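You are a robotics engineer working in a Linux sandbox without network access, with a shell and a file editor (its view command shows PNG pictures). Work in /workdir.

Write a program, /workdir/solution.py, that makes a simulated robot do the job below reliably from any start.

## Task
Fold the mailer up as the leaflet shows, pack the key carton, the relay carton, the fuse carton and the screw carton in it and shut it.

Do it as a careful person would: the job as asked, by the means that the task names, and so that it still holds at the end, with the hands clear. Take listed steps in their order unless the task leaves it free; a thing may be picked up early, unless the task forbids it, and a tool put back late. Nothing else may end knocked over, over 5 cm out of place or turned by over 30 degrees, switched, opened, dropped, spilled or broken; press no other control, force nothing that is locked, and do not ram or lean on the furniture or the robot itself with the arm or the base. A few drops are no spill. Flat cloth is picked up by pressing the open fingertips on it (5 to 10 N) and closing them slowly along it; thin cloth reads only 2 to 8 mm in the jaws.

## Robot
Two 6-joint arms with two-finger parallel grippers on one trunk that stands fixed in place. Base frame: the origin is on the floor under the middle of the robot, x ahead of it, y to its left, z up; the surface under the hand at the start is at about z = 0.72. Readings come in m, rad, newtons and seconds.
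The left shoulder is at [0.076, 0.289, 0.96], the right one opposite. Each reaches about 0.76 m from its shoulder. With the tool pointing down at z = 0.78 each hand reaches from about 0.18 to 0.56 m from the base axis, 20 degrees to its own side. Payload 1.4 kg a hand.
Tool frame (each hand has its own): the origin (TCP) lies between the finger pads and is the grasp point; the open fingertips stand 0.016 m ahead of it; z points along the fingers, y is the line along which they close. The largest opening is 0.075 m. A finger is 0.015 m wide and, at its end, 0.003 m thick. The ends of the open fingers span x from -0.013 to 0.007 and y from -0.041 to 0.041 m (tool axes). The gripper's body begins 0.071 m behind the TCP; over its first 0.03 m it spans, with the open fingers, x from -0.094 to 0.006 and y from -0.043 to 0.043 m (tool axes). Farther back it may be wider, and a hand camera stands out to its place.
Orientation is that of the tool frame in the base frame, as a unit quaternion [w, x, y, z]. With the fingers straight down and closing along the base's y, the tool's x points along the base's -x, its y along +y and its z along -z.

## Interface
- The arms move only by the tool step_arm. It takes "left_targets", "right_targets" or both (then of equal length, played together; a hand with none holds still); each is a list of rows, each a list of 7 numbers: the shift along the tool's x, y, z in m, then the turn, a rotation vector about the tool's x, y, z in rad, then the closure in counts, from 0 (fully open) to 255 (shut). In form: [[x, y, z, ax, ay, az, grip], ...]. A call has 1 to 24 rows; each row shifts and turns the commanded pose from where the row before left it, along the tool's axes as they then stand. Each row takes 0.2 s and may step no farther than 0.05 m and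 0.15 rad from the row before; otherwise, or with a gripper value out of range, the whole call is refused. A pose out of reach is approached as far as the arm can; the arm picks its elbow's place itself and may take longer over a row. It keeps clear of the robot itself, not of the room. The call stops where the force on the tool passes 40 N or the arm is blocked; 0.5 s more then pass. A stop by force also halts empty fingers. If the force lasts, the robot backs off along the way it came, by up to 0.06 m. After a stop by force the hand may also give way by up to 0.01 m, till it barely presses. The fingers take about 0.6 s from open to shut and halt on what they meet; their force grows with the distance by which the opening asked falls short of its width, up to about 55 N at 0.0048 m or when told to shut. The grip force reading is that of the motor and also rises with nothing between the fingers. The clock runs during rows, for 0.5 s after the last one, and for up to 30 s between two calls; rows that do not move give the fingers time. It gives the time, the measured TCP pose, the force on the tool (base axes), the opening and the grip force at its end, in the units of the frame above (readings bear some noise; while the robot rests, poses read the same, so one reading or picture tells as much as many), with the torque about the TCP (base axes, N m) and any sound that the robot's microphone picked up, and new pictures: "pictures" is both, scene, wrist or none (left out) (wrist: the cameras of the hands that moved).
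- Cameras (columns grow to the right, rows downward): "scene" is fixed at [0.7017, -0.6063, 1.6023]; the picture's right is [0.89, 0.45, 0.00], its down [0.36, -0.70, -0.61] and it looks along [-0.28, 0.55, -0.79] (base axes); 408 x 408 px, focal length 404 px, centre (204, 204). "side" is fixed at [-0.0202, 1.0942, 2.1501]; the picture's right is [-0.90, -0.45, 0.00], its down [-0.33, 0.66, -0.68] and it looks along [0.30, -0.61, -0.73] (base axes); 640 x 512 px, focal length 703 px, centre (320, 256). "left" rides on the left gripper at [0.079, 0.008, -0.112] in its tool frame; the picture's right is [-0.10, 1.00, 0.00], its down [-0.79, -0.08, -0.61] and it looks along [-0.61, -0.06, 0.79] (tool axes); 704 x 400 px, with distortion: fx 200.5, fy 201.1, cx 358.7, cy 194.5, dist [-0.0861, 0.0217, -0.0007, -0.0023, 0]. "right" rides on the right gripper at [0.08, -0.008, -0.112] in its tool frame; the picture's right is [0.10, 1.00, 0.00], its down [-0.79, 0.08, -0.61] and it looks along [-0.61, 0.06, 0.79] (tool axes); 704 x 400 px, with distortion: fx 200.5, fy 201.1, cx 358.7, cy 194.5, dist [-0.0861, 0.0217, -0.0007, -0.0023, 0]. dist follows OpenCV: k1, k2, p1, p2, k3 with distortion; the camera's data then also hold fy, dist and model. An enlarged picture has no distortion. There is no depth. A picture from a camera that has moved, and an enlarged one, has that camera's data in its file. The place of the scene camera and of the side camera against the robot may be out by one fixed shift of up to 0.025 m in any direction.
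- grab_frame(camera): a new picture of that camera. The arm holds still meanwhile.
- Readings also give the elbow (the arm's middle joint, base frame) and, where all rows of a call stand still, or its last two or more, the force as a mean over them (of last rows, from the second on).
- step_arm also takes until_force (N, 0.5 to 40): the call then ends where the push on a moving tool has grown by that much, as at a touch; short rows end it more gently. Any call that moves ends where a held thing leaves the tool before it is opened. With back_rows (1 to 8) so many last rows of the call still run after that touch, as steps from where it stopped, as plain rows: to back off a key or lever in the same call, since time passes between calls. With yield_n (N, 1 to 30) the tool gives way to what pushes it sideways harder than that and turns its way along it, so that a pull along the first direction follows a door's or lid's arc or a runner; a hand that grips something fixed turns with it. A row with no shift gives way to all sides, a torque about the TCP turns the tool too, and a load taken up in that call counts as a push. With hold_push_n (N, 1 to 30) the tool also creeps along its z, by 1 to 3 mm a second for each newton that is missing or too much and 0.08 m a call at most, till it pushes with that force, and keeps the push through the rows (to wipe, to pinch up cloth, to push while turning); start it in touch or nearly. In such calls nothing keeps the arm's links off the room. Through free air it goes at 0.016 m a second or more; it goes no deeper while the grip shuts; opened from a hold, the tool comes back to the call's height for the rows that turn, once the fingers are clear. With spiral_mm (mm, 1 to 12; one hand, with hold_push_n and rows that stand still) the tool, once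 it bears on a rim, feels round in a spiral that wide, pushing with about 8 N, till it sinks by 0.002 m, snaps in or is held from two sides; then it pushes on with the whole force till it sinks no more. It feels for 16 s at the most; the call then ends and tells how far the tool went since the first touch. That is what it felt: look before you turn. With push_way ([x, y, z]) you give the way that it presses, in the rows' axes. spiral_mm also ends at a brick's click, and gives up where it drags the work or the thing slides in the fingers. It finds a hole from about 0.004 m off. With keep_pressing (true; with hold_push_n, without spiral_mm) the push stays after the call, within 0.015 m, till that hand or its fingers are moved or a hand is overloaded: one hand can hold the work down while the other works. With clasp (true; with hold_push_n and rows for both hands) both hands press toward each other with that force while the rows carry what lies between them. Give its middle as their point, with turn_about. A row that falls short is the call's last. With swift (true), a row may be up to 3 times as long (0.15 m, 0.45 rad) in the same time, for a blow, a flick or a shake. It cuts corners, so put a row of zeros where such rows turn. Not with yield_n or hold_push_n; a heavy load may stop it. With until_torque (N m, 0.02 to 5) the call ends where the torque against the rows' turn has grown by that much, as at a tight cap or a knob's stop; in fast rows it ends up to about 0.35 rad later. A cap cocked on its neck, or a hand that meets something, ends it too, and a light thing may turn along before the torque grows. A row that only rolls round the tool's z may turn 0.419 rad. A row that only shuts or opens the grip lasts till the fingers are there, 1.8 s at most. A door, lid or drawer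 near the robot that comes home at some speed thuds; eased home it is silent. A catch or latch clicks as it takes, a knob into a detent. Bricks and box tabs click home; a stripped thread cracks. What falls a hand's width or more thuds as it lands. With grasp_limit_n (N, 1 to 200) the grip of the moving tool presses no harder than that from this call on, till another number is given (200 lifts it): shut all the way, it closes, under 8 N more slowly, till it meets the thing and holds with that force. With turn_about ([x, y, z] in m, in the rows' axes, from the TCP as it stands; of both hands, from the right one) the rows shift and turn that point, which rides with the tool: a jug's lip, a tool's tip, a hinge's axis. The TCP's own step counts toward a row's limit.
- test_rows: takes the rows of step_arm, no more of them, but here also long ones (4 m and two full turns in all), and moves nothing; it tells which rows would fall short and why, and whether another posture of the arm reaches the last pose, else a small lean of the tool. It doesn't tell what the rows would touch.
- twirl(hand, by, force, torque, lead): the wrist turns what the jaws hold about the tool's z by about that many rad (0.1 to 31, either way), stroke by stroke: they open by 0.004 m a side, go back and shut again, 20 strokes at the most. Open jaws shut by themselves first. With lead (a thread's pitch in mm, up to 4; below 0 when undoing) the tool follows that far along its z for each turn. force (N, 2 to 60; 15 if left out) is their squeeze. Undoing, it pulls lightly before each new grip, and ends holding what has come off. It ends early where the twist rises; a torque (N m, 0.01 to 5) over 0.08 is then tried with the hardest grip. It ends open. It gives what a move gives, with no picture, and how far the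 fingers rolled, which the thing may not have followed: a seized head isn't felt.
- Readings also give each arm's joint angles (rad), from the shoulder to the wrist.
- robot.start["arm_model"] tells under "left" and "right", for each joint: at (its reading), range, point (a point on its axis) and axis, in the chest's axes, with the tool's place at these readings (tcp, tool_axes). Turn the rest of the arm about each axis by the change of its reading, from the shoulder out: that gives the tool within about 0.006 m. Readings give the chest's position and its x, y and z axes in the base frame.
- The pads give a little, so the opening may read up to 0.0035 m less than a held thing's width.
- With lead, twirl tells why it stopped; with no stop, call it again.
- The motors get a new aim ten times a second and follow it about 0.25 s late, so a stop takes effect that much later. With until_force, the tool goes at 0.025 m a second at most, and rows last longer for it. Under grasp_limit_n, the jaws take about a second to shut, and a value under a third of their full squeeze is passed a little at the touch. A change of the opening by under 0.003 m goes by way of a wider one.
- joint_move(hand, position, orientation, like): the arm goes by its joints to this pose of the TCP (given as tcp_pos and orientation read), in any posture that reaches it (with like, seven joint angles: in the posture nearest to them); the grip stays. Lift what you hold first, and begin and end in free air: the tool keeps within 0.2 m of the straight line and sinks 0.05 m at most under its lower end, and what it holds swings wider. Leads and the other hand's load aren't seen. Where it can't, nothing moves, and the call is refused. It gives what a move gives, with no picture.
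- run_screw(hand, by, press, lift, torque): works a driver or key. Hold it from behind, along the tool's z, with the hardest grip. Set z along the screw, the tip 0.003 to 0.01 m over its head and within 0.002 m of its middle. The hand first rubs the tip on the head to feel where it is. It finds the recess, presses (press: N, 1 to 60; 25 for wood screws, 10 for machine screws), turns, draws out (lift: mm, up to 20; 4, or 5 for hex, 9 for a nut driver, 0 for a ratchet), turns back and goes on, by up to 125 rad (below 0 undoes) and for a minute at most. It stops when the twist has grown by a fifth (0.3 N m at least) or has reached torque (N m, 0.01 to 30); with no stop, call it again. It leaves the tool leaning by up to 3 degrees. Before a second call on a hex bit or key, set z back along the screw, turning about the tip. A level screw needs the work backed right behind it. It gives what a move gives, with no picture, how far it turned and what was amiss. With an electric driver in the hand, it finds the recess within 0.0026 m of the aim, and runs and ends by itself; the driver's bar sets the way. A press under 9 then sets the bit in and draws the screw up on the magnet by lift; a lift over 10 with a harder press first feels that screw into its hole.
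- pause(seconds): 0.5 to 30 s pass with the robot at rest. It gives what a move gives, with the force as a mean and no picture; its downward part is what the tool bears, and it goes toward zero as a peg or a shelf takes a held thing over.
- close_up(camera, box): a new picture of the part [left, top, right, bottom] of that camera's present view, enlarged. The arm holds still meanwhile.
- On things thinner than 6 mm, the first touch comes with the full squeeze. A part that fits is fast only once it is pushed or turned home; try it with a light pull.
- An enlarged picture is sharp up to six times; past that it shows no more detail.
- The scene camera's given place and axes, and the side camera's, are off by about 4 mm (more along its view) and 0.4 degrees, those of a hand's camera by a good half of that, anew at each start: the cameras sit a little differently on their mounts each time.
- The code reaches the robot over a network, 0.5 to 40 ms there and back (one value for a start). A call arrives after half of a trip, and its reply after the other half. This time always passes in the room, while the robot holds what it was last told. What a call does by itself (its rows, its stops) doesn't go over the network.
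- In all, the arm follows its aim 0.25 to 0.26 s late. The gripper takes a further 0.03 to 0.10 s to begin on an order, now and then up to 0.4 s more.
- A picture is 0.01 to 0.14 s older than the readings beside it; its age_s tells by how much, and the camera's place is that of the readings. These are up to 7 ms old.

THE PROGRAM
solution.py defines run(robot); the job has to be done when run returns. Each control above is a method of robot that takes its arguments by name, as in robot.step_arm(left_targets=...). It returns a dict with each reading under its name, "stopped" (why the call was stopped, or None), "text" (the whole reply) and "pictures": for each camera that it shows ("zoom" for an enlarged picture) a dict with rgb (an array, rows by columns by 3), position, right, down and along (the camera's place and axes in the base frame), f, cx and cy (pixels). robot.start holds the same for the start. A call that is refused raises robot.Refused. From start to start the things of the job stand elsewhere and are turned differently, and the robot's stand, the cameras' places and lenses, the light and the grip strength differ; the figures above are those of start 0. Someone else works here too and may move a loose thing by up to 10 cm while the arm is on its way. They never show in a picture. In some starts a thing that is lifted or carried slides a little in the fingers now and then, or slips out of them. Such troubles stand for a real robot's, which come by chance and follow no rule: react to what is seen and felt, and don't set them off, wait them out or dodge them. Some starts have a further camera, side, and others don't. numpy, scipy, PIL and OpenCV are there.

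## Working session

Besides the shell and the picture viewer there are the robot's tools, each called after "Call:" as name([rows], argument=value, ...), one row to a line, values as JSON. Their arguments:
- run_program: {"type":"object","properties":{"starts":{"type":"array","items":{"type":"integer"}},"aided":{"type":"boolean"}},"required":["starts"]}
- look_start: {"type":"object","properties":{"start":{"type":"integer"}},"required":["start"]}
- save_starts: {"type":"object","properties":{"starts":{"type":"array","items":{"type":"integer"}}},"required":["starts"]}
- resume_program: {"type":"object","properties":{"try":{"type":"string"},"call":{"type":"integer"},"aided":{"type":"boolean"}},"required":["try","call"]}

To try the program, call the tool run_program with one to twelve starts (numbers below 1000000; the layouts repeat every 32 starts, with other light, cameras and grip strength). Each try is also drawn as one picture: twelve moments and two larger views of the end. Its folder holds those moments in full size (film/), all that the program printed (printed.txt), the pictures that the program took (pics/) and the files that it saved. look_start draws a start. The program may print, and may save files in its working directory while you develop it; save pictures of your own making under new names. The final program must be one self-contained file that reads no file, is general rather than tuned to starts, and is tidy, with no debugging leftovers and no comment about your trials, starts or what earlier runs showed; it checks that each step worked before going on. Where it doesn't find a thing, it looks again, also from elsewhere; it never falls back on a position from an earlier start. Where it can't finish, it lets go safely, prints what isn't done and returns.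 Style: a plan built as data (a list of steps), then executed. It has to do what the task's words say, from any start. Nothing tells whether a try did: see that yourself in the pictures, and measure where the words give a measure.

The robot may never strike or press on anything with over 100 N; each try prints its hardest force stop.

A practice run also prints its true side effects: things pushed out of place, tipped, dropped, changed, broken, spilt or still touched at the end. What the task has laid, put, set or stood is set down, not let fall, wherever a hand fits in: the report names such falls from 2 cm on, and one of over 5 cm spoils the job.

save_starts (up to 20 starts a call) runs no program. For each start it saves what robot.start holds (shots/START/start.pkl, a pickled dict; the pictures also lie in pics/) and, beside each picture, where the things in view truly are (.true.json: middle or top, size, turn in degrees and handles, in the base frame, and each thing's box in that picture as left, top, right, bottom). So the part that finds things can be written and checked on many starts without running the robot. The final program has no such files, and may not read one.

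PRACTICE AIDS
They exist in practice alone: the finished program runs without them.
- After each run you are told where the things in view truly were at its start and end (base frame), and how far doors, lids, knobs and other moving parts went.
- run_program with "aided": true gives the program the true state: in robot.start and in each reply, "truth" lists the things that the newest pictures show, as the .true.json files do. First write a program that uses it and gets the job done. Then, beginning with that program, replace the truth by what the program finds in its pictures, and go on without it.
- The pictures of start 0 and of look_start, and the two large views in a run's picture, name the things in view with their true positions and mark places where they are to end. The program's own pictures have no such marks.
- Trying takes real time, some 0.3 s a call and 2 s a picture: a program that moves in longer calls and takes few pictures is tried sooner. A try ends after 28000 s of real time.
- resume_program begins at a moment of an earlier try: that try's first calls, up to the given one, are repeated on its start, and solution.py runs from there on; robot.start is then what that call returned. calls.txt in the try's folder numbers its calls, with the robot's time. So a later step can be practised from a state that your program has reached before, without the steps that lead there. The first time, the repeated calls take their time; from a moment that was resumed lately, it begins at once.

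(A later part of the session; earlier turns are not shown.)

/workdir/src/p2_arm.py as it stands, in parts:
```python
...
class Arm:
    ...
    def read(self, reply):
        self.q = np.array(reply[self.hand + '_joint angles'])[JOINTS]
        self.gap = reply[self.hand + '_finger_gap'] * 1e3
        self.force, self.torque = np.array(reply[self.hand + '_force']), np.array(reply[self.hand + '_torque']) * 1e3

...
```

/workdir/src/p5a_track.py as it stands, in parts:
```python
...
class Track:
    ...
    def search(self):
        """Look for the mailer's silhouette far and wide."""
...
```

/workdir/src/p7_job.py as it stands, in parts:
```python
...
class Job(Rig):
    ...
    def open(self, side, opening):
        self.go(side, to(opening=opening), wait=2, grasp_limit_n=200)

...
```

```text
truly, parts that move: mailer left lid wing turns from 90 (shut) to 0 (open) degrees: 0 at the start, 0 to 0.3 on the way, 0.3 at the end; mailer left back ear turns from 90 (shut) to 0 (open) degrees: 0 at the start, 0 to 0.2 on the way, 0.2 at the end; mailer lid turns from 90 (shut) to 0 (open) degrees: -0 at the start, -0 to 0.1 on the way, 0 at the end; mailer tuck flap turns from 90 (shut) to 0 (open) degrees: -0 at the start, -0 to -0 on the way, 0 at the end; mailer left front ear turns from 90 (shut) to 0 (open) degrees: -0 at the start, -0 to 0.1 on the way, 0.1 at the end; mailer left wall top turns from 90 (shut) to 0 (open) degrees: 0 at the start, 0 to 0 on the way, -0 at the end; mailer back wall turns from 90 (shut) to 0 (open) degrees: -0 at the start, -0.1 to -0 on the way, 0 at the end; mailer left outer wall turns from 90 (shut) to 0 (open) degrees: 0 at the start, 0 to 0.2 on the way, 0 at the end
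Could not fold the front wall up: stopped in row 1 (right hand): the force on the tool passed its limit at 40 N (the readings are from after the stop); the commanded pose is now the measured one
Could not fold the front wall up: the front panel stands at 1 degrees
Could not fold the front wall up: the front panel stands at 6 degrees

start 108: the program ran to its end; ended at 380 s after 191 calls; force stops 0; side effects: none; picture: runs/092_start108/film.png
truly, at the start (base frame, m): mailer middle [0.471, -0.148, 0.721], turned -122.0 degrees; key carton middle [0.496, 0.143, 0.728], turned -125.0 degrees; mailer inside top [0.474, -0.15, 0.723], turned -122.0 degrees; relay carton middle [0.604, 0.156, 0.73], turned -108.0 degrees; fuse carton middle [0.513, -0.479, 0.728], turned 66.0 degrees; screw carton middle [0.486, -0.406, 0.728], turned -165.0 degrees; mailer right front ear middle [0.325, -0.207, 0.721], turned to -0.0 degrees (shut 90.0, open 0.0); mailer right wall top middle [0.38, -0.291, 0.721], turned to 0.0 degrees (shut 90.0, open 0.0); mailer right inner wall middle [0.361, -0.32, 0.721], turned to 0.0 degrees (shut 90.0, open 0.0); mailer right outer wall middle [0.398, -0.262, 0.721], turned to 0.0 degrees (shut 90.0, open 0.0); mailer front wall middle [0.392, -0.098, 0.721], turned to 0.0 degrees (shut 90.0, open 0.0); display circuit board middle [0.413, 0.519, 0.738], turned -91.0 degrees; mailer right back ear middle [0.48, -0.305, 0.721], turned to 0.0 degrees (shut 90.0, open 0.0); display circuit board middle [0.491, 0.519, 0.738], turned -89.0 degrees; mailer back wall middle [0.549, -0.198, 0.721], turned to -0.0 degrees (shut 90.0, open 0.0); hold-down bar middle [0.53, 0.408, 0.735], turned -90.0 degrees
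truly, at the end (base frame, m): mailer middle [0.405, -0.082, 0.745], turned -91.0 degrees; key carton middle [0.504, 0.215, 0.728], turned 134.0 degrees; mailer inside top [0.409, -0.082, 0.745], turned -91.0 degrees; relay carton middle [0.604, 0.157, 0.73], turned -108.0 degrees; fuse carton middle [0.513, -0.479, 0.728], turned 66.0 degrees; screw carton middle [0.486, -0.406, 0.728], turned -165.0 degrees; mailer right inner wall middle [0.401, -0.286, 0.746], turned to 0.2 degrees (shut 90.0, open 0.0); mailer left inner wall middle [0.409, 0.123, 0.745], turned to 0.8 degrees (shut 90.0, open 0.0); mailer left front ear middle [0.343, 0.041, 0.801], turned to -38.1 degrees (shut 90.0, open 0.0); mailer right front ear middle [0.338, -0.202, 0.801], turned to -38.1 degrees (shut 90.0, open 0.0); mailer right wall top middle [0.402, -0.251, 0.745], turned to 0.1 degrees (shut 90.0, open 0.0); mailer left wall top middle [0.408, 0.088, 0.745], turned to -0.8 degrees (shut 90.0, open 0.0); mailer right outer wall middle [0.402, -0.217, 0.745], turned to 0.5 degrees (shut 90.0, open 0.0); mailer left outer wall middle [0.407, 0.053, 0.745], turned to 0.1 degrees (shut 90.0, open 0.0); mailer right back ear middle [0.49, -0.211, 0.722], turned to 0.0 degrees (shut 90.0, open 0.0); mailer left back ear middle [0.495, 0.044, 0.722], turned to -0.4 degrees (shut 90.0, open 0.0)
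truly, parts that move: mailer right front ear turns from 90 (shut) to 0 (open) degrees: -0 at the start, -76.5 to -0 on the way, -38.1 at the end; mailer right wall top turns from 90 (shut) to 0 (open) degrees: 0 at the start, 0 to 0.1 on the way, 0.1 at the end; mailer right inner wall turns from 90 (shut) to 0 (open) degrees: 0 at the start, 0 to 0.2 on the way, 0.2 at the end; mailer right outer wall turns from 90 (shut) to 0 (open) degrees: 0 at the start, 0 to 0.9 on the way, 0.5 at the end; mailer front wall turns from 90 (shut) to 0 (open) degrees: 0 at the start, -0.2 to 160.8 on the way, 86.2 at the end; mailer right back ear turns from 90 (shut) to 0 (open) degrees: 0 at the start, 0 to 0.3 on the way, 0 at the end; mailer back wall turns from 90 (shut) to 0 (open) degrees: -0 at the start, -0.1 to 66.2 on the way, 21.4 at the end; mailer left front ear turns from 90 (shut) to 0 (open) degrees: -0 at the start, -76.5 to 0.1 on the way, -38.1 at the end
Could not fold the back wall up: the mailer is not seen
Could not get a clear view: the mailer is not seen
Could not get a clear view: the mailer is not seen
Could not get a clear view: the mailer is not seen

start 74: the program ran to its end; ended at 345 s after 166 calls; force stops 0; side effects: none; picture: runs/092_start74/film.png
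truly, at the start (base frame, m): mailer middle [0.415, -0.019, 0.721], turned -94.0 degrees; key carton middle [0.373, 0.353, 0.728], turned -39.0 degrees; mailer inside top [0.419, -0.019, 0.723], turned -94.0 degrees; relay carton middle [0.602, 0.263, 0.73], turned -55.0 degrees; fuse carton middle [0.545, -0.371, 0.728], turned -46.0 degrees; screw carton middle [0.38, -0.424, 0.728], turned -112.0 degrees; mailer right front ear middle [0.315, -0.14, 0.721], turned to -0.0 degrees (shut 90.0, open 0.0); mailer left front ear middle [0.331, 0.114, 0.721], turned to -0.0 degrees (shut 90.0, open 0.0); mailer front wall middle [0.322, -0.013, 0.721], turned to 0.0 degrees (shut 90.0, open 0.0); mailer right wall top middle [0.404, -0.189, 0.721], turned to 0.0 degrees (shut 90.0, open 0.0); mailer right outer wall middle [0.406, -0.154, 0.721], turned to 0.0 degrees (shut 90.0, open 0.0); mailer right inner wall middle [0.402, -0.223, 0.721], turned to 0.0 degrees (shut 90.0, open 0.0); mailer left outer wall middle [0.423, 0.116, 0.721], turned to 0.0 degrees (shut 90.0, open 0.0); mailer left wall top middle [0.425, 0.151, 0.721], turned to 0.0 degrees (shut 90.0, open 0.0); mailer left inner wall middle [0.427, 0.185, 0.721], turned to 0.0 degrees (shut 90.0, open 0.0); mailer right back ear middle [0.498, -0.152, 0.721], turned to 0.0 degrees (shut 90.0, open 0.0)
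truly, at the end (base frame, m): mailer middle [0.385, -0.065, 0.745], turned -87.0 degrees; key carton middle [0.373, 0.353, 0.728], turned -39.0 degrees; mailer inside top [0.389, -0.064, 0.745], turned -87.0 degrees; relay carton middle [0.602, 0.263, 0.73], turned -55.0 degrees; fuse carton middle [0.532, -0.378, 0.728], turned 0.0 degrees; screw carton middle [0.371, -0.457, 0.728], turned 90.0 degrees; mailer left inner wall middle [0.376, 0.139, 0.745], turned to 0.8 degrees (shut 90.0, open 0.0); mailer right front ear middle [0.326, -0.189, 0.801], turned to -36.9 degrees (shut 90.0, open 0.0); mailer right inner wall middle [0.394, -0.269, 0.745], turned to 0.1 degrees (shut 90.0, open 0.0); mailer left front ear middle [0.315, 0.054, 0.801], turned to -36.9 degrees (shut 90.0, open 0.0); mailer left wall top middle [0.377, 0.105, 0.745], turned to -0.8 degrees (shut 90.0, open 0.0); mailer right wall top middle [0.392, -0.234, 0.745], turned to 0.1 degrees (shut 90.0, open 0.0); mailer left outer wall middle [0.379, 0.07, 0.745], turned to 0.1 degrees (shut 90.0, open 0.0); mailer right outer wall middle [0.391, -0.199, 0.745], turned to 0.4 degrees (shut 90.0, open 0.0); mailer left back ear middle [0.466, 0.067, 0.722], turned to -0.1 degrees (shut 90.0, open 0.0); mailer right back ear middle [0.478, -0.188, 0.722], turned to -0.1 degrees (shut 90.0, open 0.0)
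truly, parts that move: mailer right front ear turns from 90 (shut) to 0 (open) degrees: -0 at the start, -73.1 to -0 on the way, -36.9 at the end; mailer left front ear turns from 90 (shut) to 0 (open) degrees: -0 at the start, -73.1 to 0.1 on the way, -36.9 at the end; mailer front wall turns from 90 (shut) to 0 (open) degrees: 0 at the start, 0 to 160.1 on the way, 85.6 at the end; mailer right wall top turns from 90 (shut) to 0 (open) degrees: 0 at the start, 0 to 0.1 on the way, 0.1 at the end; mailer right outer wall turns from 90 (shut) to 0 (open) degrees: 0 at the start, 0 to 0.4 on the way, 0.4 at the end; mailer right inner wall turns from 90 (shut) to 0 (open) degrees: 0 at the start, 0 to 0.1 on the way, 0.1 at the end; mailer left outer wall turns from 90 (shut) to 0 (open) degrees: 0 at the start, -0.4 to 0.5 on the way, 0.1 at the end; mailer left wall top turns from 90 (shut) to 0 (open) degrees: 0 at the start, -0.9 to 0.1 on the way, -0.8 at the end
Could not fold the back wall up: the mailer is not seen
Could not get a clear view: the mailer is not seen
Could not get a clear view: the mailer is not seen
Could not get a clear view: the mailer is not seen

start 79: the program ran to its end; ended at 786 s after 408 calls; force stops 1, the hardest at 40 N; side effects: none; picture: runs/092_start79/film.png
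truly, at the start (base frame, m): mailer middle [0.357, -0.035, 0.721], turned -78.0 degrees; key carton middle [0.498, 0.245, 0.728], turned -33.0 degrees; mailer inside top [0.361, -0.034, 0.723], turned -78.0 degrees; relay carton middle [0.553, 0.352, 0.73], turned 73.0 degrees; fuse carton middle [0.618, -0.274, 0.728], turned -126.0 degrees; screw carton middle [0.532, -0.245, 0.728], turned -4.0 degrees; mailer left wall top middle [0.323, 0.132, 0.721], turned to 0.0 degrees (shut 90.0, open 0.0); mailer left outer wall middle [0.33, 0.097, 0.721], turned to 0.0 degrees (shut 90.0, open 0.0); mailer left back ear middle [0.421, 0.108, 0.721], turned to 0.0 degrees (shut 90.0, open 0.0); mailer left inner wall middle [0.316, 0.165, 0.721], turned to 0.0 degrees (shut 90.0, open 0.0); mailer left front ear middle [0.242, 0.072, 0.721], turned to -0.0 degrees (shut 90.0, open 0.0); mailer left lid wing middle [0.515, 0.116, 0.721], turned to 0.0 degrees (shut 90.0, open 0.0); mailer back wall middle [0.448, -0.016, 0.721], turned to -0.0 degrees (shut 90.0, open 0.0); scrap tray middle [0.38, -0.565, 0.735], turned -90.0 degrees; mailer front wall middle [0.266, -0.053, 0.721], turned to 0.0 degrees (shut 90.0, open 0.0); mailer lid middle [0.538, 0.002, 0.721], turned to -0.0 degrees (shut 90.0, open 0.0)
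truly, at the end (base frame, m): mailer middle [0.315, -0.227, 0.783], turned 1.0 degrees; key carton middle [0.407, 0.006, 0.728], turned -87.0 degrees; mailer inside top [0.315, -0.225, 0.779], turned 1.0 degrees; relay carton middle [0.354, 0.045, 0.73], turned 91.0 degrees; fuse carton middle [0.324, -0.206, 0.732], turned 1.0 degrees; screw carton middle [0.369, -0.192, 0.733], turned 133.0 degrees; mailer front wall middle [0.314, -0.199, 0.845], turned to 91.2 degrees (shut 90.0, open 0.0); mailer right front ear middle [0.415, -0.197, 0.818], turned to 89.6 degrees (shut 90.0, open 0.0); mailer right inner wall middle [0.411, -0.193, 0.785], turned to 86.1 degrees (shut 90.0, open 0.0); mailer right outer wall middle [0.418, -0.193, 0.785], turned to 89.6 degrees (shut 90.0, open 0.0); mailer left front ear middle [0.214, -0.201, 0.818], turned to 89.6 degrees (shut 90.0, open 0.0); mailer right wall top middle [0.414, -0.162, 0.787], turned to 93.2 degrees (shut 90.0, open 0.0); mailer right back ear middle [0.414, -0.193, 0.751], turned to 89.6 degrees (shut 90.0, open 0.0); mailer left inner wall middle [0.218, -0.197, 0.785], turned to 86.8 degrees (shut 90.0, open 0.0); mailer left outer wall middle [0.211, -0.197, 0.785], turned to 89.6 degrees (shut 90.0, open 0.0); mailer back wall middle [0.314, -0.191, 0.724], turned to 91.2 degrees (shut 90.0, open 0.0)
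truly, parts that move: mailer left wall top turns from 90 (shut) to 0 (open) degrees: 0 at the start, -0.9 to 98.8 on the way, 92.5 at the end; mailer left outer wall turns from 90 (shut) to 0 (open) degrees: 0 at the start, -0.8 to 90.5 on the way, 89.6 at the end; mailer left back ear turns from 90 (shut) to 0 (open) degrees: 0 at the start, -42.7 to 166.6 on the way, 89.5 at the end; mailer left inner wall turns from 90 (shut) to 0 (open) degrees: 0 at the start, 0 to 110.2 on the way, 86.8 at the end; mailer left front ear turns from 90 (shut) to 0 (open) degrees: -0 at the start, -73.5 to 171.9 on the way, 89.6 at the end; mailer left lid wing turns from 90 (shut) to 0 (open) degrees: 0 at the start, 0 to 1 on the way, 1 at the end; mailer back wall turns from 90 (shut) to 0 (open) degrees: -0 at the start, -0.1 to 160.8 on the way, 91.2 at the end; mailer front wall turns from 90 (shut) to 0 (open) degrees: 0 at the start, 0 to 160.2 on the way, 91.2 at the end
Could not find the mailer and the cartons: the blank was not seen well enough
Could not fold the front wall up: stopped in row 1 (right hand): the force on the tool passed its limit at 40 N (the readings are from after the stop); the commanded pose is now the measured one
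Could not fold the right wing: the front wall was missed
Could not get a clear view: the mailer is not seen
Could not get a clear view: the mailer is not seen
Could not get a clear view: the mailer is not seen

start 53: the program ran to its end; ended at 809 s after 397 calls; force stops 0; side effects: none; picture: runs/092_start53/film.png
truly, at the start (base frame, m): mailer middle [0.422, -0.002, 0.722], turned -82.0 degrees; key carton middle [0.5, 0.276, 0.728], turned 86.0 degrees; mailer inside top [0.425, -0.001, 0.723], turned -82.0 degrees; relay carton middle [0.599, 0.249, 0.73], turned 66.0 degrees; fuse carton middle [0.357, -0.466, 0.728], turned -148.0 degrees; screw carton middle [0.562, -0.324, 0.728], turned 14.0 degrees; display circuit board middle [0.363, 0.619, 0.738], turned -91.0 degrees; display circuit board middle [0.441, 0.619, 0.738], turned -89.0 degrees; hold-down bar middle [0.48, 0.508, 0.735], turned -90.0 degrees; scrap tray middle [0.43, -0.615, 0.735], turned -90.0 degrees; hold-down bar middle [0.48, 0.463, 0.735], turned -90.0 degrees; display circuit board middle [0.519, 0.619, 0.738], turned -91.0 degrees; foam parts rest middle [0.49, 0.618, 0.727], turned -90.0 degrees; rubber key strip middle [0.575, 0.62, 0.735], turned -89.0 degrees; rubber key strip middle [0.609, 0.618, 0.735], turned -91.0 degrees; probe block middle [0.45, -0.831, 0.747], turned -90.0 degrees
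truly, at the end (base frame, m): mailer middle [0.375, -0.001, 0.721], turned -87.0 degrees; key carton middle [0.415, -0.002, 0.731], turned 94.0 degrees; mailer inside top [0.379, -0.001, 0.723], turned -87.0 degrees; relay carton middle [0.365, 0.042, 0.733], turned 92.0 degrees; fuse carton middle [0.366, -0.01, 0.731], turned 3.0 degrees; screw carton middle [0.371, -0.053, 0.731], turned -178.0 degrees; mailer left wall top middle [0.37, 0.099, 0.784], turned to 90.6 degrees (shut 90.0, open 0.0); mailer right wall top middle [0.38, -0.101, 0.784], turned to 92.9 degrees (shut 90.0, open 0.0); mailer right front ear middle [0.346, -0.103, 0.752], turned to 89.5 degrees (shut 90.0, open 0.0); mailer left outer wall middle [0.37, 0.102, 0.753], turned to 89.6 degrees (shut 90.0, open 0.0); mailer right outer wall middle [0.38, -0.105, 0.753], turned to 89.6 degrees (shut 90.0, open 0.0); mailer left front ear middle [0.336, 0.097, 0.752], turned to 89.5 degrees (shut 90.0, open 0.0); mailer left inner wall middle [0.37, 0.095, 0.753], turned to 88.8 degrees (shut 90.0, open 0.0); mailer right inner wall middle [0.38, -0.097, 0.753], turned to 86.5 degrees (shut 90.0, open 0.0); mailer right lid wing middle [0.38, -0.091, 0.759], turned to 94.3 degrees (shut 90.0, open 0.0); mailer left lid wing middle [0.371, 0.085, 0.759], turned to 103.3 degrees (shut 90.0, open 0.0)
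truly, parts that move: mailer left outer wall turns from 90 (shut) to 0 (open) degrees: 0 at the start, -1.3 to 90.8 on the way, 89.6 at the end; mailer left wall top turns from 90 (shut) to 0 (open) degrees: 0 at the start, -0.8 to 98.5 on the way, 90.6 at the end; mailer right outer wall turns from 90 (shut) to 0 (open) degrees: 0 at the start, -1 to 90.4 on the way, 89.6 at the end; mailer right wall top turns from 90 (shut) to 0 (open) degrees: 0 at the start, -0.7 to 99.4 on the way, 92.9 at the end; mailer right front ear turns from 90 (shut) to 0 (open) degrees: 0 at the start, -74.8 to 172 on the way, 89.5 at the end; mailer left inner wall turns from 90 (shut) to 0 (open) degrees: 0 at the start, 0 to 107.5 on the way, 88.8 at the end; mailer right inner wall turns from 90 (shut) to 0 (open) degrees: 0 at the start, -0.2 to 111.1 on the way, 86.5 at the end; mailer left front ear turns from 90 (shut) to 0 (open) degrees: -0 at the start, -74.8 to 172 on the way, 89.5 at the end
Could not fold the left wing and the tuck flap: the wing is not between the fingers

start 93: the program ran to its end; ended at 404 s after 223 calls; force stops 2, the hardest at 60 N; side effects: none; picture: runs/092_start93/film.png
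truly, at the start (base frame, m): mailer middle [0.379, -0.306, 0.721], turned -109.0 degrees; key carton middle [0.363, 0.286, 0.728], turned 148.0 degrees; mailer inside top [0.383, -0.307, 0.723], turned -109.0 degrees; relay carton middle [0.222, 0.209, 0.73], turned 162.0 degrees; fuse carton middle [0.329, -0.036, 0.728], turned 135.0 degrees; screw carton middle [0.231, -0.27, 0.728], turned 50.0 degrees; mailer left front ear middle [0.335, -0.155, 0.721], turned to -0.0 degrees (shut 90.0, open 0.0); mailer front wall middle [0.291, -0.275, 0.721], turned to 0.0 degrees (shut 90.0, open 0.0); mailer left inner wall middle [0.447, -0.113, 0.721], turned to 0.0 degrees (shut 90.0, open 0.0); mailer left wall top middle [0.435, -0.145, 0.721], turned to 0.0 degrees (shut 90.0, open 0.0); mailer left outer wall middle [0.424, -0.178, 0.721], turned to 0.0 degrees (shut 90.0, open 0.0); mailer right front ear middle [0.25, -0.395, 0.721], turned to -0.0 degrees (shut 90.0, open 0.0); mailer back wall middle [0.467, -0.336, 0.721], turned to -0.0 degrees (shut 90.0, open 0.0); mailer left back ear middle [0.508, -0.216, 0.721], turned to 0.0 degrees (shut 90.0, open 0.0); mailer right outer wall middle [0.334, -0.433, 0.721], turned to 0.0 degrees (shut 90.0, open 0.0); mailer right wall top middle [0.323, -0.466, 0.721], turned to 0.0 degrees (shut 90.0, open 0.0)
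truly, at the end (base frame, m): mailer middle [0.528, -0.091, 0.722], turned -49.0 degrees; key carton middle [0.361, 0.332, 0.728], turned -178.0 degrees; mailer inside top [0.531, -0.089, 0.723], turned -49.0 degrees; relay carton middle [0.222, 0.209, 0.73], turned 162.0 degrees; fuse carton middle [0.455, -0.537, 0.728], turned 135.0 degrees; screw carton middle [0.482, 0.197, 0.728], turned 1.0 degrees; mailer left inner wall middle [0.395, 0.063, 0.722], turned to 0.7 degrees (shut 90.0, open 0.0); mailer left wall top middle [0.417, 0.038, 0.722], turned to -0.3 degrees (shut 90.0, open 0.0); mailer left lid wing middle [0.528, 0.061, 0.84], turned to -1.2 degrees (shut 90.0, open 0.0); mailer left back ear middle [0.506, 0.056, 0.748], turned to -18.2 degrees (shut 90.0, open 0.0); mailer left outer wall middle [0.44, 0.011, 0.722], turned to -0.5 degrees (shut 90.0, open 0.0); mailer left front ear middle [0.387, -0.053, 0.75], turned to -38.4 degrees (shut 90.0, open 0.0); mailer right front ear middle [0.55, -0.236, 0.75], turned to -30.0 degrees (shut 90.0, open 0.0); mailer front wall middle [0.479, -0.134, 0.753], turned to 83.1 degrees (shut 90.0, open 0.0); mailer lid middle [0.603, -0.027, 0.839], turned to -0.0 degrees (shut 90.0, open 0.0); mailer back wall middle [0.582, -0.045, 0.752], turned to 72.5 degrees (shut 90.0, open 0.0)
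truly, parts that move: mailer left front ear turns from 90 (shut) to 0 (open) degrees: -0 at the start, -77 to 0.2 on the way, -38.4 at the end; mailer front wall turns from 90 (shut) to 0 (open) degrees: 0 at the start, -0.1 to 161 on the way, 83.1 at the end; mailer left inner wall turns from 90 (shut) to 0 (open) degrees: 0 at the start, 0 to 2.3 on the way, 0.7 at the end; mailer left wall top turns from 90 (shut) to 0 (open) degrees: 0 at the start, -1.1 to 2.7 on the way, -0.3 at the end; mailer left outer wall turns from 90 (shut) to 0 (open) degrees: 0 at the start, -0.5 to 6.1 on the way, -0.5 at the end; mailer right front ear turns from 90 (shut) to 0 (open) degrees: -0 at the start, -77 to 0.2 on the way, -30 at the end; mailer back wall turns from 90 (shut) to 0 (open) degrees: -0 at the start, -0.1 to 160.5 on the way, 72.5 at the end; mailer left back ear turns from 90 (shut) to 0 (open) degrees: 0 at the start, -42 to 0.2 on the way, -18.2 at the end
Could not clear the way of the screw carton: a pose was out of reach
Could not fold the back wall up: the back panel stands at 3 degrees
Could not lift the back wall: the mailer is not where it was
Could not lift the back wall: the mailer is not where it was
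Could not fold the back wall up: stopped in row 17 (right hand): the force on the tool passed its limit at 40 N (the readings are from after the stop); the commanded pose is now the measured one
Could not fold the back wall up: stopped in row 18 (right hand): the force on the tool passed its limit at 60 N (the readings are from after the stop); the commanded pose is now the measured one

start 82: the program ran to its end; ended at 396 s after 191 calls; force stops 0; side effects: none; picture: runs/092_start82/film.png
truly, at the start (base frame, m): mailer middle [0.308, -0.212, 0.721], turned -132.0 degrees; key carton middle [0.381, 0.232, 0.728], turned -131.0 degrees; mailer inside top [0.311, -0.215, 0.723], turned -132.0 degrees; relay carton middle [0.352, 0.069, 0.73], turned 161.0 degrees; fuse carton middle [0.233, -0.535, 0.728], turned 101.0 degrees; screw carton middle [0.265, -0.446, 0.728], turned 13.0 degrees; mailer left front ear middle [0.325, -0.056, 0.721], turned to -0.0 degrees (shut 90.0, open 0.0); mailer right back ear middle [0.292, -0.368, 0.721], turned to 0.0 degrees (shut 90.0, open 0.0); mailer right lid wing middle [0.37, -0.422, 0.721], turned to 0.0 degrees (shut 90.0, open 0.0); mailer front wall middle [0.239, -0.151, 0.721], turned to 0.0 degrees (shut 90.0, open 0.0); mailer right wall top middle [0.195, -0.339, 0.721], turned to 0.0 degrees (shut 90.0, open 0.0); mailer right outer wall middle [0.219, -0.313, 0.721], turned to 0.0 degrees (shut 90.0, open 0.0); mailer left outer wall middle [0.398, -0.112, 0.721], turned to 0.0 degrees (shut 90.0, open 0.0); mailer right inner wall middle [0.173, -0.365, 0.721], turned to 0.0 degrees (shut 90.0, open 0.0); mailer left wall top middle [0.422, -0.086, 0.721], turned to 0.0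 degrees (shut 90.0, open 0.0); mailer lid middle [0.446, -0.335, 0.721], turned to -0.0 degrees (shut 90.0, open 0.0)
truly, at the end (base frame, m): mailer middle [0.409, -0.132, 0.746], turned -86.0 degrees; key carton middle [0.451, 0.251, 0.728], turned -87.0 degrees; mailer inside top [0.413, -0.131, 0.746], turned -86.0 degrees; relay carton middle [0.261, 0.216, 0.73], turned 92.0 degrees; fuse carton middle [0.233, -0.535, 0.728], turned 101.0 degrees; screw carton middle [0.304, -0.497, 0.728], turned -90.0 degrees; mailer right front ear middle [0.354, -0.257, 0.804], turned to -37.6 degrees (shut 90.0, open 0.0); mailer right inner wall middle [0.423, -0.335, 0.747], turned to 0.2 degrees (shut 90.0, open 0.0); mailer left inner wall middle [0.395, 0.072, 0.746], turned to 0.8 degrees (shut 90.0, open 0.0); mailer right wall top middle [0.42, -0.301, 0.746], turned to 0.2 degrees (shut 90.0, open 0.0); mailer left front ear middle [0.338, -0.014, 0.804], turned to -37.6 degrees (shut 90.0, open 0.0); mailer left wall top middle [0.398, 0.038, 0.746], turned to -0.8 degrees (shut 90.0, open 0.0); mailer right outer wall middle [0.418, -0.266, 0.746], turned to 0.4 degrees (shut 90.0, open 0.0); mailer left outer wall middle [0.4, 0.003, 0.746], turned to 0.1 degrees (shut 90.0, open 0.0); hold-down bar middle [0.33, 0.363, 0.735], turned -90.0 degrees; mailer right back ear middle [0.504, -0.253, 0.722], turned to -0.1 degrees (shut 90.0, open 0.0)
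truly, parts that move: mailer left front ear turns from 90 (shut) to 0 (open) degrees: -0 at the start, -75.1 to 0.2 on the way, -37.6 at the end; mailer right back ear turns from 90 (shut) to 0 (open) degrees: 0 at the start, -0.1 to 0.2 on the way, -0.1 at the end; mailer right lid wing turns from 90 (shut) to 0 (open) degrees: 0 at the start, 0 to 34.8 on the way, 14.5 at the end; mailer front wall turns from 90 (shut) to 0 (open) degrees: 0 at the start, 0 to 160.5 on the way, 85.9 at the end; mailer right wall top turns from 90 (shut) to 0 (open) degrees: 0 at the start, 0 to 0.2 on the way, 0.2 at the end; mailer right outer wall turns from 90 (shut) to 0 (open) degrees: 0 at the start, 0 to 0.8 on the way, 0.4 at the end; mailer left outer wall turns from 90 (shut) to 0 (open) degrees: 0 at the start, -0.3 to 0.2 on the way, 0.1 at the end; mailer right inner wall turns from 90 (shut) to 0 (open) degrees: 0 at the start, 0 to 0.2 on the way, 0.2 at the end
Could not fold the front wall up: the edge slipped from the fingers
Could not fold the back wall up: the mailer is not seen
Could not get a clear view: the mailer is not seen
Could not get a clear view: the mailer is not seen
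Could not get a clear view: the mailer is not seen

start 70: the program ran to its end; ended at 945 s after 468 calls; force stops 2, the hardest at 40 N; side effects: none; picture: runs/092_start70/film.png
truly, at the start (base frame, m): mailer middle [0.478, 0.012, 0.721], turned -132.0 degrees; key carton middle [0.561, 0.252, 0.728], turned 180.0 degrees; mailer inside top [0.481, 0.009, 0.723], turned -132.0 degrees; relay carton middle [0.445, 0.27, 0.73], turned 63.0 degrees; fuse carton middle [0.384, -0.325, 0.728], turned -68.0 degrees; screw carton middle [0.448, -0.25, 0.728], turned -49.0 degrees; mailer right inner wall middle [0.343, -0.141, 0.721], turned to 0.0 degrees (shut 90.0, open 0.0); mailer right wall top middle [0.365, -0.116, 0.721], turned to 0.0 degrees (shut 90.0, open 0.0); mailer right outer wall middle [0.388, -0.089, 0.721], turned to 0.0 degrees (shut 90.0, open 0.0); mailer right front ear middle [0.325, -0.023, 0.721], turned to -0.0 degrees (shut 90.0, open 0.0); mailer front wall middle [0.409, 0.073, 0.721], turned to 0.0 degrees (shut 90.0, open 0.0); mailer left front ear middle [0.494, 0.168, 0.721], turned to -0.0 degrees (shut 90.0, open 0.0); mailer right back ear middle [0.462, -0.145, 0.721], turned to 0.0 degrees (shut 90.0, open 0.0); mailer left outer wall middle [0.568, 0.113, 0.721], turned to 0.0 degrees (shut 90.0, open 0.0); mailer left wall top middle [0.591, 0.139, 0.721], turned to 0.0 degrees (shut 90.0, open 0.0); mailer back wall middle [0.548, -0.05, 0.721], turned to -0.0 degrees (shut 90.0, open 0.0)
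truly, at the end (base frame, m): mailer middle [0.372, 0.005, 0.721], turned -78.0 degrees; key carton middle [0.412, 0.014, 0.731], turned 104.0 degrees; mailer inside top [0.376, 0.006, 0.723], turned -78.0 degrees; relay carton middle [0.352, 0.044, 0.733], turned 102.0 degrees; fuse carton middle [0.367, -0.006, 0.731], turned 12.0 degrees; screw carton middle [0.378, -0.048, 0.731], turned 12.0 degrees; mailer left lid wing middle [0.396, 0.126, 0.845], turned to 22.8 degrees (shut 90.0, open 0.0); mailer left wall top middle [0.351, 0.103, 0.784], turned to 92.2 degrees (shut 90.0, open 0.0); mailer left outer wall middle [0.351, 0.106, 0.753], turned to 89.6 degrees (shut 90.0, open 0.0); mailer right wall top middle [0.393, -0.093, 0.784], turned to 92.3 degrees (shut 90.0, open 0.0); mailer left back ear middle [0.384, 0.11, 0.751], turned to 89.6 degrees (shut 90.0, open 0.0); mailer left inner wall middle [0.352, 0.099, 0.753], turned to 87.1 degrees (shut 90.0, open 0.0); mailer right front ear middle [0.36, -0.1, 0.751], turned to 89.6 degrees (shut 90.0, open 0.0); mailer left front ear middle [0.319, 0.096, 0.751], turned to 89.6 degrees (shut 90.0, open 0.0); mailer right lid wing middle [0.424, -0.076, 0.844], turned to 94.4 degrees (shut 90.0, open 0.0); mailer right outer wall middle [0.394, -0.096, 0.753], turned to 89.6 degrees (shut 90.0, open 0.0)
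truly, parts that move: mailer right inner wall turns from 90 (shut) to 0 (open) degrees: 0 at the start, 0 to 110.7 on the way, 87 at the end; mailer right wall top turns from 90 (shut) to 0 (open) degrees: 0 at the start, -0.6 to 99.6 on the way, 92.3 at the end; mailer right outer wall turns from 90 (shut) to 0 (open) degrees: 0 at the start, -1.2 to 90.4 on the way, 89.6 at the end; mailer right front ear turns from 90 (shut) to 0 (open) degrees: -0 at the start, -75.8 to 171.8 on the way, 89.6 at the end; mailer front wall turns from 90 (shut) to 0 (open) degrees: 0 at the start, 0 to 160.7 on the way, 91 at the end; mailer left front ear turns from 90 (shut) to 0 (open) degrees: -0 at the start, -75.8 to 172 on the way, 89.6 at the end; mailer right back ear turns from 90 (shut) to 0 (open) degrees: 0 at the start, -76.2 to 172 on the way, 89.6 at the end; mailer left outer wall turns from 90 (shut) to 0 (open) degrees: 0 at the start, -1.2 to 90.4 on the way, 89.6 at the end
Could not bend the right side flap up: stopped in row 5 (right hand): the force on the tool passed its limit at 40 N (the readings are from after the stop); the commanded pose is now the measured one
Could not bend the right side flap up: stopped in row 4 (right hand): the force on the tool passed its limit at 40 N (the readings are from after the stop); the commanded pose is now the measured one
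Could not fold the right wing: the wing is not between the fingers
Could not fold the left wing and the tuck flap: the wing is not between the fingers
Could not fold the left wing and the tuck flap: the wing is not between the fingers
Could not fold the left wing and the tuck flap: the wing is not between the fingers

start 71: the program ran to its end; ended at 638 s after 327 calls; force stops 0; side effects: none; picture: runs/092_start71/film.png
truly, at the start (base frame, m): mailer middle [0.376, -0.102, 0.721], turned -134.0 degrees; key carton middle [0.401, 0.208, 0.728], turned -137.0 degrees; mailer inside top [0.378, -0.104, 0.723], turned -134.0 degrees; relay carton middle [0.229, 0.207, 0.73], turned -106.0 degrees; fuse carton middle [0.34, -0.528, 0.728], turned -3.0 degrees; screw carton middle [0.334, -0.367, 0.728], turned 134.0 degrees; mailer front wall middle [0.309, -0.037, 0.721], turned to 0.0 degrees (shut 90.0, open 0.0); mailer left front ear middle [0.4, 0.054, 0.721], turned to -0.0 degrees (shut 90.0, open 0.0); mailer right back ear middle [0.352, -0.257, 0.721], turned to 0.0 degrees (shut 90.0, open 0.0); mailer right outer wall middle [0.281, -0.198, 0.721], turned to 0.0 degrees (shut 90.0, open 0.0); mailer right wall top middle [0.257, -0.223, 0.721], turned to 0.0 degrees (shut 90.0, open 0.0); mailer right inner wall middle [0.233, -0.247, 0.721], turned to 0.0 degrees (shut 90.0, open 0.0); mailer right front ear middle [0.221, -0.128, 0.721], turned to -0.0 degrees (shut 90.0, open 0.0); mailer right lid wing middle [0.427, -0.314, 0.721], turned to 0.0 degrees (shut 90.0, open 0.0); mailer back wall middle [0.442, -0.167, 0.721], turned to -0.0 degrees (shut 90.0, open 0.0); mailer left outer wall middle [0.47, -0.005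, 0.721], turned to 0.0 degrees (shut 90.0, open 0.0)
truly, at the end (base frame, m): mailer middle [0.373, -0.004, 0.721], turned -91.0 degrees; key carton middle [0.406, -0.004, 0.731], turned -91.0 degrees; mailer inside top [0.377, -0.004, 0.723], turned -91.0 degrees; relay carton middle [0.229, 0.207, 0.73], turned -106.0 degrees; fuse carton middle [0.34, -0.528, 0.728], turned -3.0 degrees; screw carton middle [0.281, -0.399, 0.728], turned 90.0 degrees; mailer right lid wing middle [0.432, -0.12, 0.845], turned to -1.4 degrees (shut 90.0, open 0.0); mailer left lid wing middle [0.434, 0.11, 0.845], turned to -0.0 degrees (shut 90.0, open 0.0); mailer right wall top middle [0.372, -0.104, 0.784], turned to 93.4 degrees (shut 90.0, open 0.0); mailer left wall top middle [0.374, 0.096, 0.785], turned to 88.9 degrees (shut 90.0, open 0.0); mailer right outer wall middle [0.372, -0.108, 0.753], turned to 89.6 degrees (shut 90.0, open 0.0); mailer left outer wall middle [0.374, 0.099, 0.753], turned to 89.6 degrees (shut 90.0, open 0.0); mailer left front ear middle [0.341, 0.096, 0.751], turned to 89.6 degrees (shut 90.0, open 0.0); mailer right front ear middle [0.338, -0.104, 0.751], turned to 89.6 degrees (shut 90.0, open 0.0); mailer right inner wall middle [0.372, -0.101, 0.753], turned to 85.9 degrees (shut 90.0, open 0.0); mailer left inner wall middle [0.374, 0.092, 0.754], turned to 90.5 degrees (shut 90.0, open 0.0)
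truly, parts that move: mailer front wall turns from 90 (shut) to 0 (open) degrees: 0 at the start, 0 to 160.9 on the way, 91.1 at the end; mailer left front ear turns from 90 (shut) to 0 (open) degrees: -0 at the start, -76.7 to 171.9 on the way, 89.6 at the end; mailer right back ear turns from 90 (shut) to 0 (open) degrees: 0 at the start, -74.6 to 172 on the way, 89.6 at the end; mailer right outer wall turns from 90 (shut) to 0 (open) degrees: 0 at the start, -0.9 to 90.4 on the way, 89.6 at the end; mailer right wall top turns from 90 (shut) to 0 (open) degrees: 0 at the start, -1 to 99.1 on the way, 93.4 at the end; mailer right inner wall turns from 90 (shut) to 0 (open) degrees: 0 at the start, -0.3 to 109.9 on the way, 85.9 at the end; mailer right front ear turns from 90 (shut) to 0 (open) degrees: -0 at the start, -76.7 to 172 on the way, 89.6 at the end; mailer right lid wing turns from 90 (shut) to 0 (open) degrees: 0 at the start, -18.1 to 35.3 on the way, -1.4 at the end
Could not pack the relay carton: stopped in row 15 (left hand): the arm was blocked (arm near the robot's body); the commanded pose is now the measured one
Could not pack the relay carton: stopped in row 15 (left hand): the arm was blocked (arm near the robot's body); the commanded pose is now the measured one
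Could not pack the relay carton: stopped in row 15 (left hand): the arm was blocked (arm near the robot's body); the commanded pose is now the measured one

start 54: the program ran to its end; ended at 376 s after 187 calls; force stops 0; side effects: none; picture: runs/092_start54/film.png
truly, at the start (base frame, m): mailer middle [0.328, -0.035, 0.721], turned -109.0 degrees; key carton middle [0.324, 0.315, 0.728], turned -84.0 degrees; mailer inside top [0.332, -0.036, 0.723], turned -109.0 degrees; relay carton middle [0.47, 0.214, 0.73], turned -179.0 degrees; fuse carton middle [0.32, -0.379, 0.728], turned 5.0 degrees; screw carton middle [0.441, -0.327, 0.728], turned 173.0 degrees; mailer right back ear middle [0.374, -0.185, 0.721], turned to 0.0 degrees (shut 90.0, open 0.0); mailer left front ear middle [0.283, 0.116, 0.721], turned to -0.0 degrees (shut 90.0, open 0.0); mailer left outer wall middle [0.372, 0.093, 0.721], turned to 0.0 degrees (shut 90.0, open 0.0); mailer left wall top middle [0.383, 0.126, 0.721], turned to 0.0 degrees (shut 90.0, open 0.0); mailer right outer wall middle [0.285, -0.162, 0.721], turned to 0.0 degrees (shut 90.0, open 0.0); mailer right wall top middle [0.274, -0.195, 0.721], turned to 0.0 degrees (shut 90.0, open 0.0); mailer left inner wall middle [0.394, 0.159, 0.721], turned to 0.0 degrees (shut 90.0, open 0.0); mailer right inner wall middle [0.263, -0.228, 0.721], turned to 0.0 degrees (shut 90.0, open 0.0); mailer right lid wing middle [0.467, -0.204, 0.721], turned to 0.0 degrees (shut 90.0, open 0.0); mailer front wall middle [0.241, -0.005, 0.721], turned to 0.0 degrees (shut 90.0, open 0.0)
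truly, at the end (base frame, m): mailer middle [0.411, -0.11, 0.748], turned -87.0 degrees; key carton middle [0.314, 0.324, 0.728], turned -179.0 degrees; mailer inside top [0.415, -0.11, 0.747], turned -87.0 degrees; relay carton middle [0.47, 0.214, 0.73], turned -179.0 degrees; fuse carton middle [0.306, -0.393, 0.728], turned -90.0 degrees; screw carton middle [0.467, -0.412, 0.728], turned 91.0 degrees; mailer right front ear middle [0.358, -0.236, 0.807], turned to -35.9 degrees (shut 90.0, open 0.0); mailer left inner wall middle [0.399, 0.093, 0.748], turned to -0.0 degrees (shut 90.0, open 0.0); mailer right inner wall middle [0.423, -0.314, 0.748], turned to -0.0 degrees (shut 90.0, open 0.0); mailer left front ear middle [0.343, 0.008, 0.807], turned to -35.9 degrees (shut 90.0, open 0.0); mailer left wall top middle [0.401, 0.059, 0.748], turned to 0.0 degrees (shut 90.0, open 0.0); mailer right wall top middle [0.421, -0.28, 0.748], turned to 0.2 degrees (shut 90.0, open 0.0); mailer left outer wall middle [0.403, 0.024, 0.748], turned to 0.0 degrees (shut 90.0, open 0.0); mailer right outer wall middle [0.419, -0.245, 0.748], turned to 0.0 degrees (shut 90.0, open 0.0); mailer left back ear middle [0.49, 0.022, 0.722], turned to 0.2 degrees (shut 90.0, open 0.0); mailer right back ear middle [0.505, -0.232, 0.722], turned to 0.1 degrees (shut 90.0, open 0.0)
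truly, parts that move: mailer right back ear turns from 90 (shut) to 0 (open) degrees: 0 at the start, 0 to 0.1 on the way, 0.1 at the end; mailer left front ear turns from 90 (shut) to 0 (open) degrees: -0 at the start, -60.4 to -0 on the way, -35.9 at the end; mailer left outer wall turns from 90 (shut) to 0 (open) degrees: 0 at the start, 0 to 0.1 on the way, 0 at the end; mailer left wall top turns from 90 (shut) to 0 (open) degrees: 0 at the start, 0 to 0 on the way, 0 at the end; mailer right outer wall turns from 90 (shut) to 0 (open) degrees: 0 at the start, 0 to 0.1 on the way, 0 at the end; mailer right wall top turns from 90 (shut) to 0 (open) degrees: 0 at the start, 0 to 0.3 on the way, 0.2 at the end; mailer left inner wall turns from 90 (shut) to 0 (open) degrees: 0 at the start, 0 to 0 on the way, -0 at the end; mailer right inner wall turns from 90 (shut) to 0 (open) degrees: 0 at the start, 0 to 0 on the way, -0 at the end
Could not fold the front wall up: the edge slipped from the fingers
Could not lift the back wall: the mailer is not seen
Could not get a clear view: the mailer is not seen
Could not get a clear view: the mailer is not seen
Could not get a clear view: the mailer is not seen
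```

```bash
cd /workdir; for s in 97 62 82 54; do echo "== $s"; grep -h 'pinch_up\|see_closely\|^>> 7' runs/092_start$s/trace.txt | cut -c1-150 | head -${N:-16}; done
```

```text
== 97
#90 142s pinch_up:20 R[41,-49,34] e[1,-1,-1] F[0,0,1] 
#92 146s pinch_up:22 R[37,-50,4] e[2,0,0] F[2,-6,24] 
#93 152s pinch_up:24 R[35,-49,4] e[1,2,0] F[0,-4,22] gap72.0 
#94 154s pinch_up:25 R[37,-52,4] e[3,-2,0] F[0,-7,22] gap71.8 
#95 155s pinch_up:26 R[39,-41,-2] e[5,9,-7] F[2,-5,16] gap48.2 
#96 157s pinch_up:28 R[37,-51,7] e[2,-1,2] F[0,0,11] 
#97 160s pinch_up:29 R[36,-50,61] e[1,0,-1] F[-1,0,0] 
>> 7 fold_front() #88-97 FAIL the edge slipped from the fingers
#109 176s pinch_up:20 R[42,-48,34] e[2,0,-1] F[-1,0,1] 
#111 180s pinch_up:22 R[35,-50,4] e[2,0,-1] F[0,-7,21] 
#112 186s pinch_up:24 R[35,-48,5] e[2,2,0] F[1,-5,22] gap71.9 
#113 189s pinch_up:25 R[36,-44,4] e[2,6,-1] F[1,-5,19] gap52.2 
#114 191s pinch_up:26 R[35,-27,-10] e[2,23,-14] F[0,-4,15] gap14.1 
#115 192s pinch_up:28 R[35,-53,7] e[1,-3,1] F[-1,0,9] 
#116 195s pinch_up:29 R[36,-49,63] e[2,1,0] F[-1,1,1] 
>> 7 fold_front() #107-116 FAIL the edge slipped from the fingers
== 62
#94 150s pinch_up:20 R[40,-49,34] e[0,0,-1] F[1,1,1] 
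#96 154s pinch_up:22 R[36,-56,0] e[2,-1,-2] F[0,-6,21] 
#97 154s pinch_up:24 R[38,-55,2] e[5,-1,1] F[-1,1,1] gap68.4 STOP stopped in row 1 (right hand): the force on the tool passed its limit at 40 N (the r
>>   #97 154s pinch_up:24 R[38,-55,2] e[5,-1,1] F[-1,1,1] gap68.4 STOP stopped in row 1 (right hand): the force on the tool passed its limit at 40 N (
>> 7 fold_front() #92-97 FAIL stopped in row 1 (right hand): the force on the tool passed its limit at 40 N (the readings are from after the stop); th
#111 175s pinch_up:20 R[41,-48,35] e[1,1,0] F[0,1,1] 
#113 179s pinch_up:22 R[36,-54,0] e[3,0,-2] F[0,-5,19] 
#114 184s pinch_up:24 R[36,-53,-1] e[4,1,-2] F[1,-5,19] gap71.1 
#115 187s pinch_up:25 R[37,-56,0] e[4,-3,-2] F[0,-7,18] gap70.8 
#116 189s pinch_up:26 R[40,-47,-6] e[7,6,-8] F[1,-8,17] gap51.2 
#117 190s pinch_up:28 R[36,-56,3] e[4,-2,0] F[0,1,9] 
#118 193s pinch_up:29 R[35,-55,59] e[1,-1,-1] F[-1,1,0] 
>> 7 fold_front() #109-133 FAIL the front panel stands at 1 degrees
#145 241s pinch_up:20 R[40,-49,34] e[0,0,-1] F[0,1,1] 
#147 245s pinch_up:22 R[34,-52,0] e[0,1,-1] F[-1,-5,20] 
#148 251s pinch_up:24 R[35,-52,0] e[1,2,-2] F[0,-4,19] gap71.1 
== 82
#73 130s pinch_up:20 R[41,-51,35] e[1,-2,0] F[0,0,1] 
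#75 133s pinch_up:22 R[38,-52,3] e[2,-3,0] F[0,-5,21] 
#76 139s pinch_up:24 R[38,-50,3] e[2,0,0] F[1,-5,22] gap68.3 
#77 142s pinch_up:25 R[39,-54,3] e[3,-4,0] F[1,-9,22] gap67.6 
#78 145s pinch_up:26 R[39,-37,-10] e[3,13,-13] F[2,-4,15] gap25.4 
#79 147s pinch_up:28 R[38,-56,5] e[2,-7,1] F[0,0,10] 
#80 149s pinch_up:29 R[35,-50,61] e[-2,-1,0] F[-1,1,-1] 
>> 7 fold_front() #71-80 FAIL the edge slipped from the fingers
>> 7 fold_front #90 193s
#107 199s pinch_up:20 R[73,195,36] e[-2,-2,1] F[-1,-2,0] 
#109 202s pinch_up:22 R[68,192,2] e[-7,-4,0] F[5,0,20] 
#110 208s pinch_up:24 R[67,191,1] e[-7,-5,-1] F[5,-1,20] gap69.1 
#111 210s pinch_up:25 R[68,192,2] e[-6,-5,0] F[6,-1,21] gap69.0 
#112 212s pinch_up:26 R[67,192,0] e[-7,-4,-1] F[6,1,18] gap63.1 
#113 214s pinch_up:28 R[76,192,3] e[2,-5,1] F[1,-1,9] 
#114 216s pinch_up:29 R[74,193,56] e[-1,-4,-4] F[0,4,-1] 
== 54
#74 126s pinch_up:20 R[40,-48,33] e[0,1,-2] F[1,1,0] 
#76 130s pinch_up:22 R[38,-49,2] e[1,0,-1] F[-1,-6,23] 
#77 135s pinch_up:24 R[38,-48,2] e[1,1,-1] F[0,-5,21] gap71.6 
#78 138s pinch_up:25 R[39,-52,2] e[2,-3,-1] F[1,-8,21] gap71.4 
#79 140s pinch_up:26 R[40,-40,-4] e[3,9,-7] F[1,-6,18] gap45.9 
#80 142s pinch_up:28 R[38,-52,5] e[1,-2,1] F[0,0,10] 
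#81 144s pinch_up:29 R[37,-50,59] e[0,1,-1] F[0,2,0] 
>> 7 fold_front() #72-81 FAIL the edge slipped from the fingers
#93 161s pinch_up:20 R[39,-48,33] e[-1,1,-2] F[1,0,1] 
#95 164s pinch_up:22 R[36,-48,2] e[0,0,0] F[0,-7,23] 
#96 170s pinch_up:24 R[37,-47,2] e[1,2,-1] F[1,-6,21] gap71.9 
#97 172s pinch_up:25 R[38,-51,2] e[2,-2,-1] F[-1,-8,22] gap71.4 
#98 174s pinch_up:26 R[40,-48,1] e[4,1,-1] F[1,-9,20] gap67.1 
#99 176s pinch_up:28 R[38,-51,5] e[2,-2,1] F[1,-1,9] 
#100 178s pinch_up:29 R[37,-48,59] e[0,1,-1] F[0,2,-1] 
>> 7 fold_front #91 209s
```

```bash
cd /workdir; cat > dev/pin.py <<'E'
import re,glob,sys
for f in sorted(glob.glob('/workdir/runs/*/trace.txt')):
    if int(f.split('/')[3][:3])<int(sys.argv[1]): continue
    L=[l for l in open(f) if 'pinch_up' in l and not l.startswith('>>')]; o={}; cur=None; res=[]
    for l in L:
        m=re.search(r'R\[(-?\d+),(-?\d+),(-?\d+)\] e\[(-?\d+),(-?\d+),(-?\d+)\] F\[(-?\d+),(-?\d+),(-?\d+)\]( gap([\d.]+))?',l); v=list(map(int,m.groups()[:9]))
        if 25<v[2]<45: cur=['F' if v[1]<0 else 'W']; res.append(cur)
        if cur and m[11]: cur.append(f'{m[11]}/z{v[5]}')
    edge=re.search(r'edge(\d+)',open(f).read())
    print(f.split('/')[3],edge and edge[1],' | '.join(' '.join(c) for c in res if c[0] in sys.argv[2]))
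E
python3 dev/pin.py 84 F; echo; python3 dev/pin.py 91 W
```

```text
085_start65 128 
085_start67 278 F 70.2/z0 70.2/z-1 63.7/z-1
086_start67 None 
087_start67 None 
088_start67 None 
089_start67 None 
090_start67 None 
091_start65 122 
091_start67 278 F 72.0/z0 71.9/z-1 64.9/z-2
091_start72 228 F 70.5/z0 70.6/z0 46.4/z-7
091_start76 328 
092_start108 328 F 70.5/z-1 70.1/z-1 59.1/z-4
092_start37 168 F 73.9/z0 73.5/z0 68.9/z-1
092_start53 282 F 69.2/z0 69.4/z0 65.7/z-1
092_start54 172 F 71.6/z-1 71.4/z-1 45.9/z-7 | F 71.9/z-1 71.4/z-1 67.1/z-1
092_start62 168 F 68.4/z1 | F 71.1/z-2 70.8/z-2 51.2/z-8 | F 71.1/z-2 71.0/z-2 55.1/z-6
092_start70 328 F 72.0/z0 71.7/z0 66.7/z-2
092_start71 188 F 71.7/z1 71.4/z0 67.8/z0
092_start74 268 F 67.9/z-1 67.4/z-2 58.7/z-6
092_start79 232 F 69.3/z2 | F 70.7/z-1 70.7/z-1 66.3/z-1
092_start82 128 F 68.3/z0 67.6/z0 25.4/z-13
092_start93 182 F 69.7/z0 69.8/z-1 65.6/z-2
092_start97 122 F 72.0/z0 71.8/z0 48.2/z-7 | F 71.9/z0 52.2/z-1 14.1/z-14 | F 71.2/z0 71.0/z-1 34.6/z-10

091_start65 122 
091_start67 278 W 68.4/z1 68.2/z1 62.9/z0
091_start72 228 W 67.6/z0 67.1/z0 61.2/z0
091_start76 328 
092_start108 328 W 70.7/z1 68.8/z0 65.2/z0
092_start37 168 W 64.8/z0 64.2/z0 60.6/z0
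092_start53 282 W 66.2/z2 66.2/z1 61.5/z-1
092_start54 172 W 66.5/z-1 66.4/z-1 62.3/z-2
092_start62 168 
092_start70 328 W 63.2/z1 63.2/z0 56.5/z-3
092_start71 188 W 68.2/z2 68.1/z1 63.6/z1
092_start74 268 W 67.0/z-3 66.7/z-3 58.5/z-4
092_start79 232 W 68.2/z0 68.0/z1 64.9/z0
092_start82 128 W 69.1/z-1 69.0/z0 63.1/z-1
092_start93 182 W 66.1/z0 66.0/z-1 60.8/z-3 | W
092_start97 122 
```

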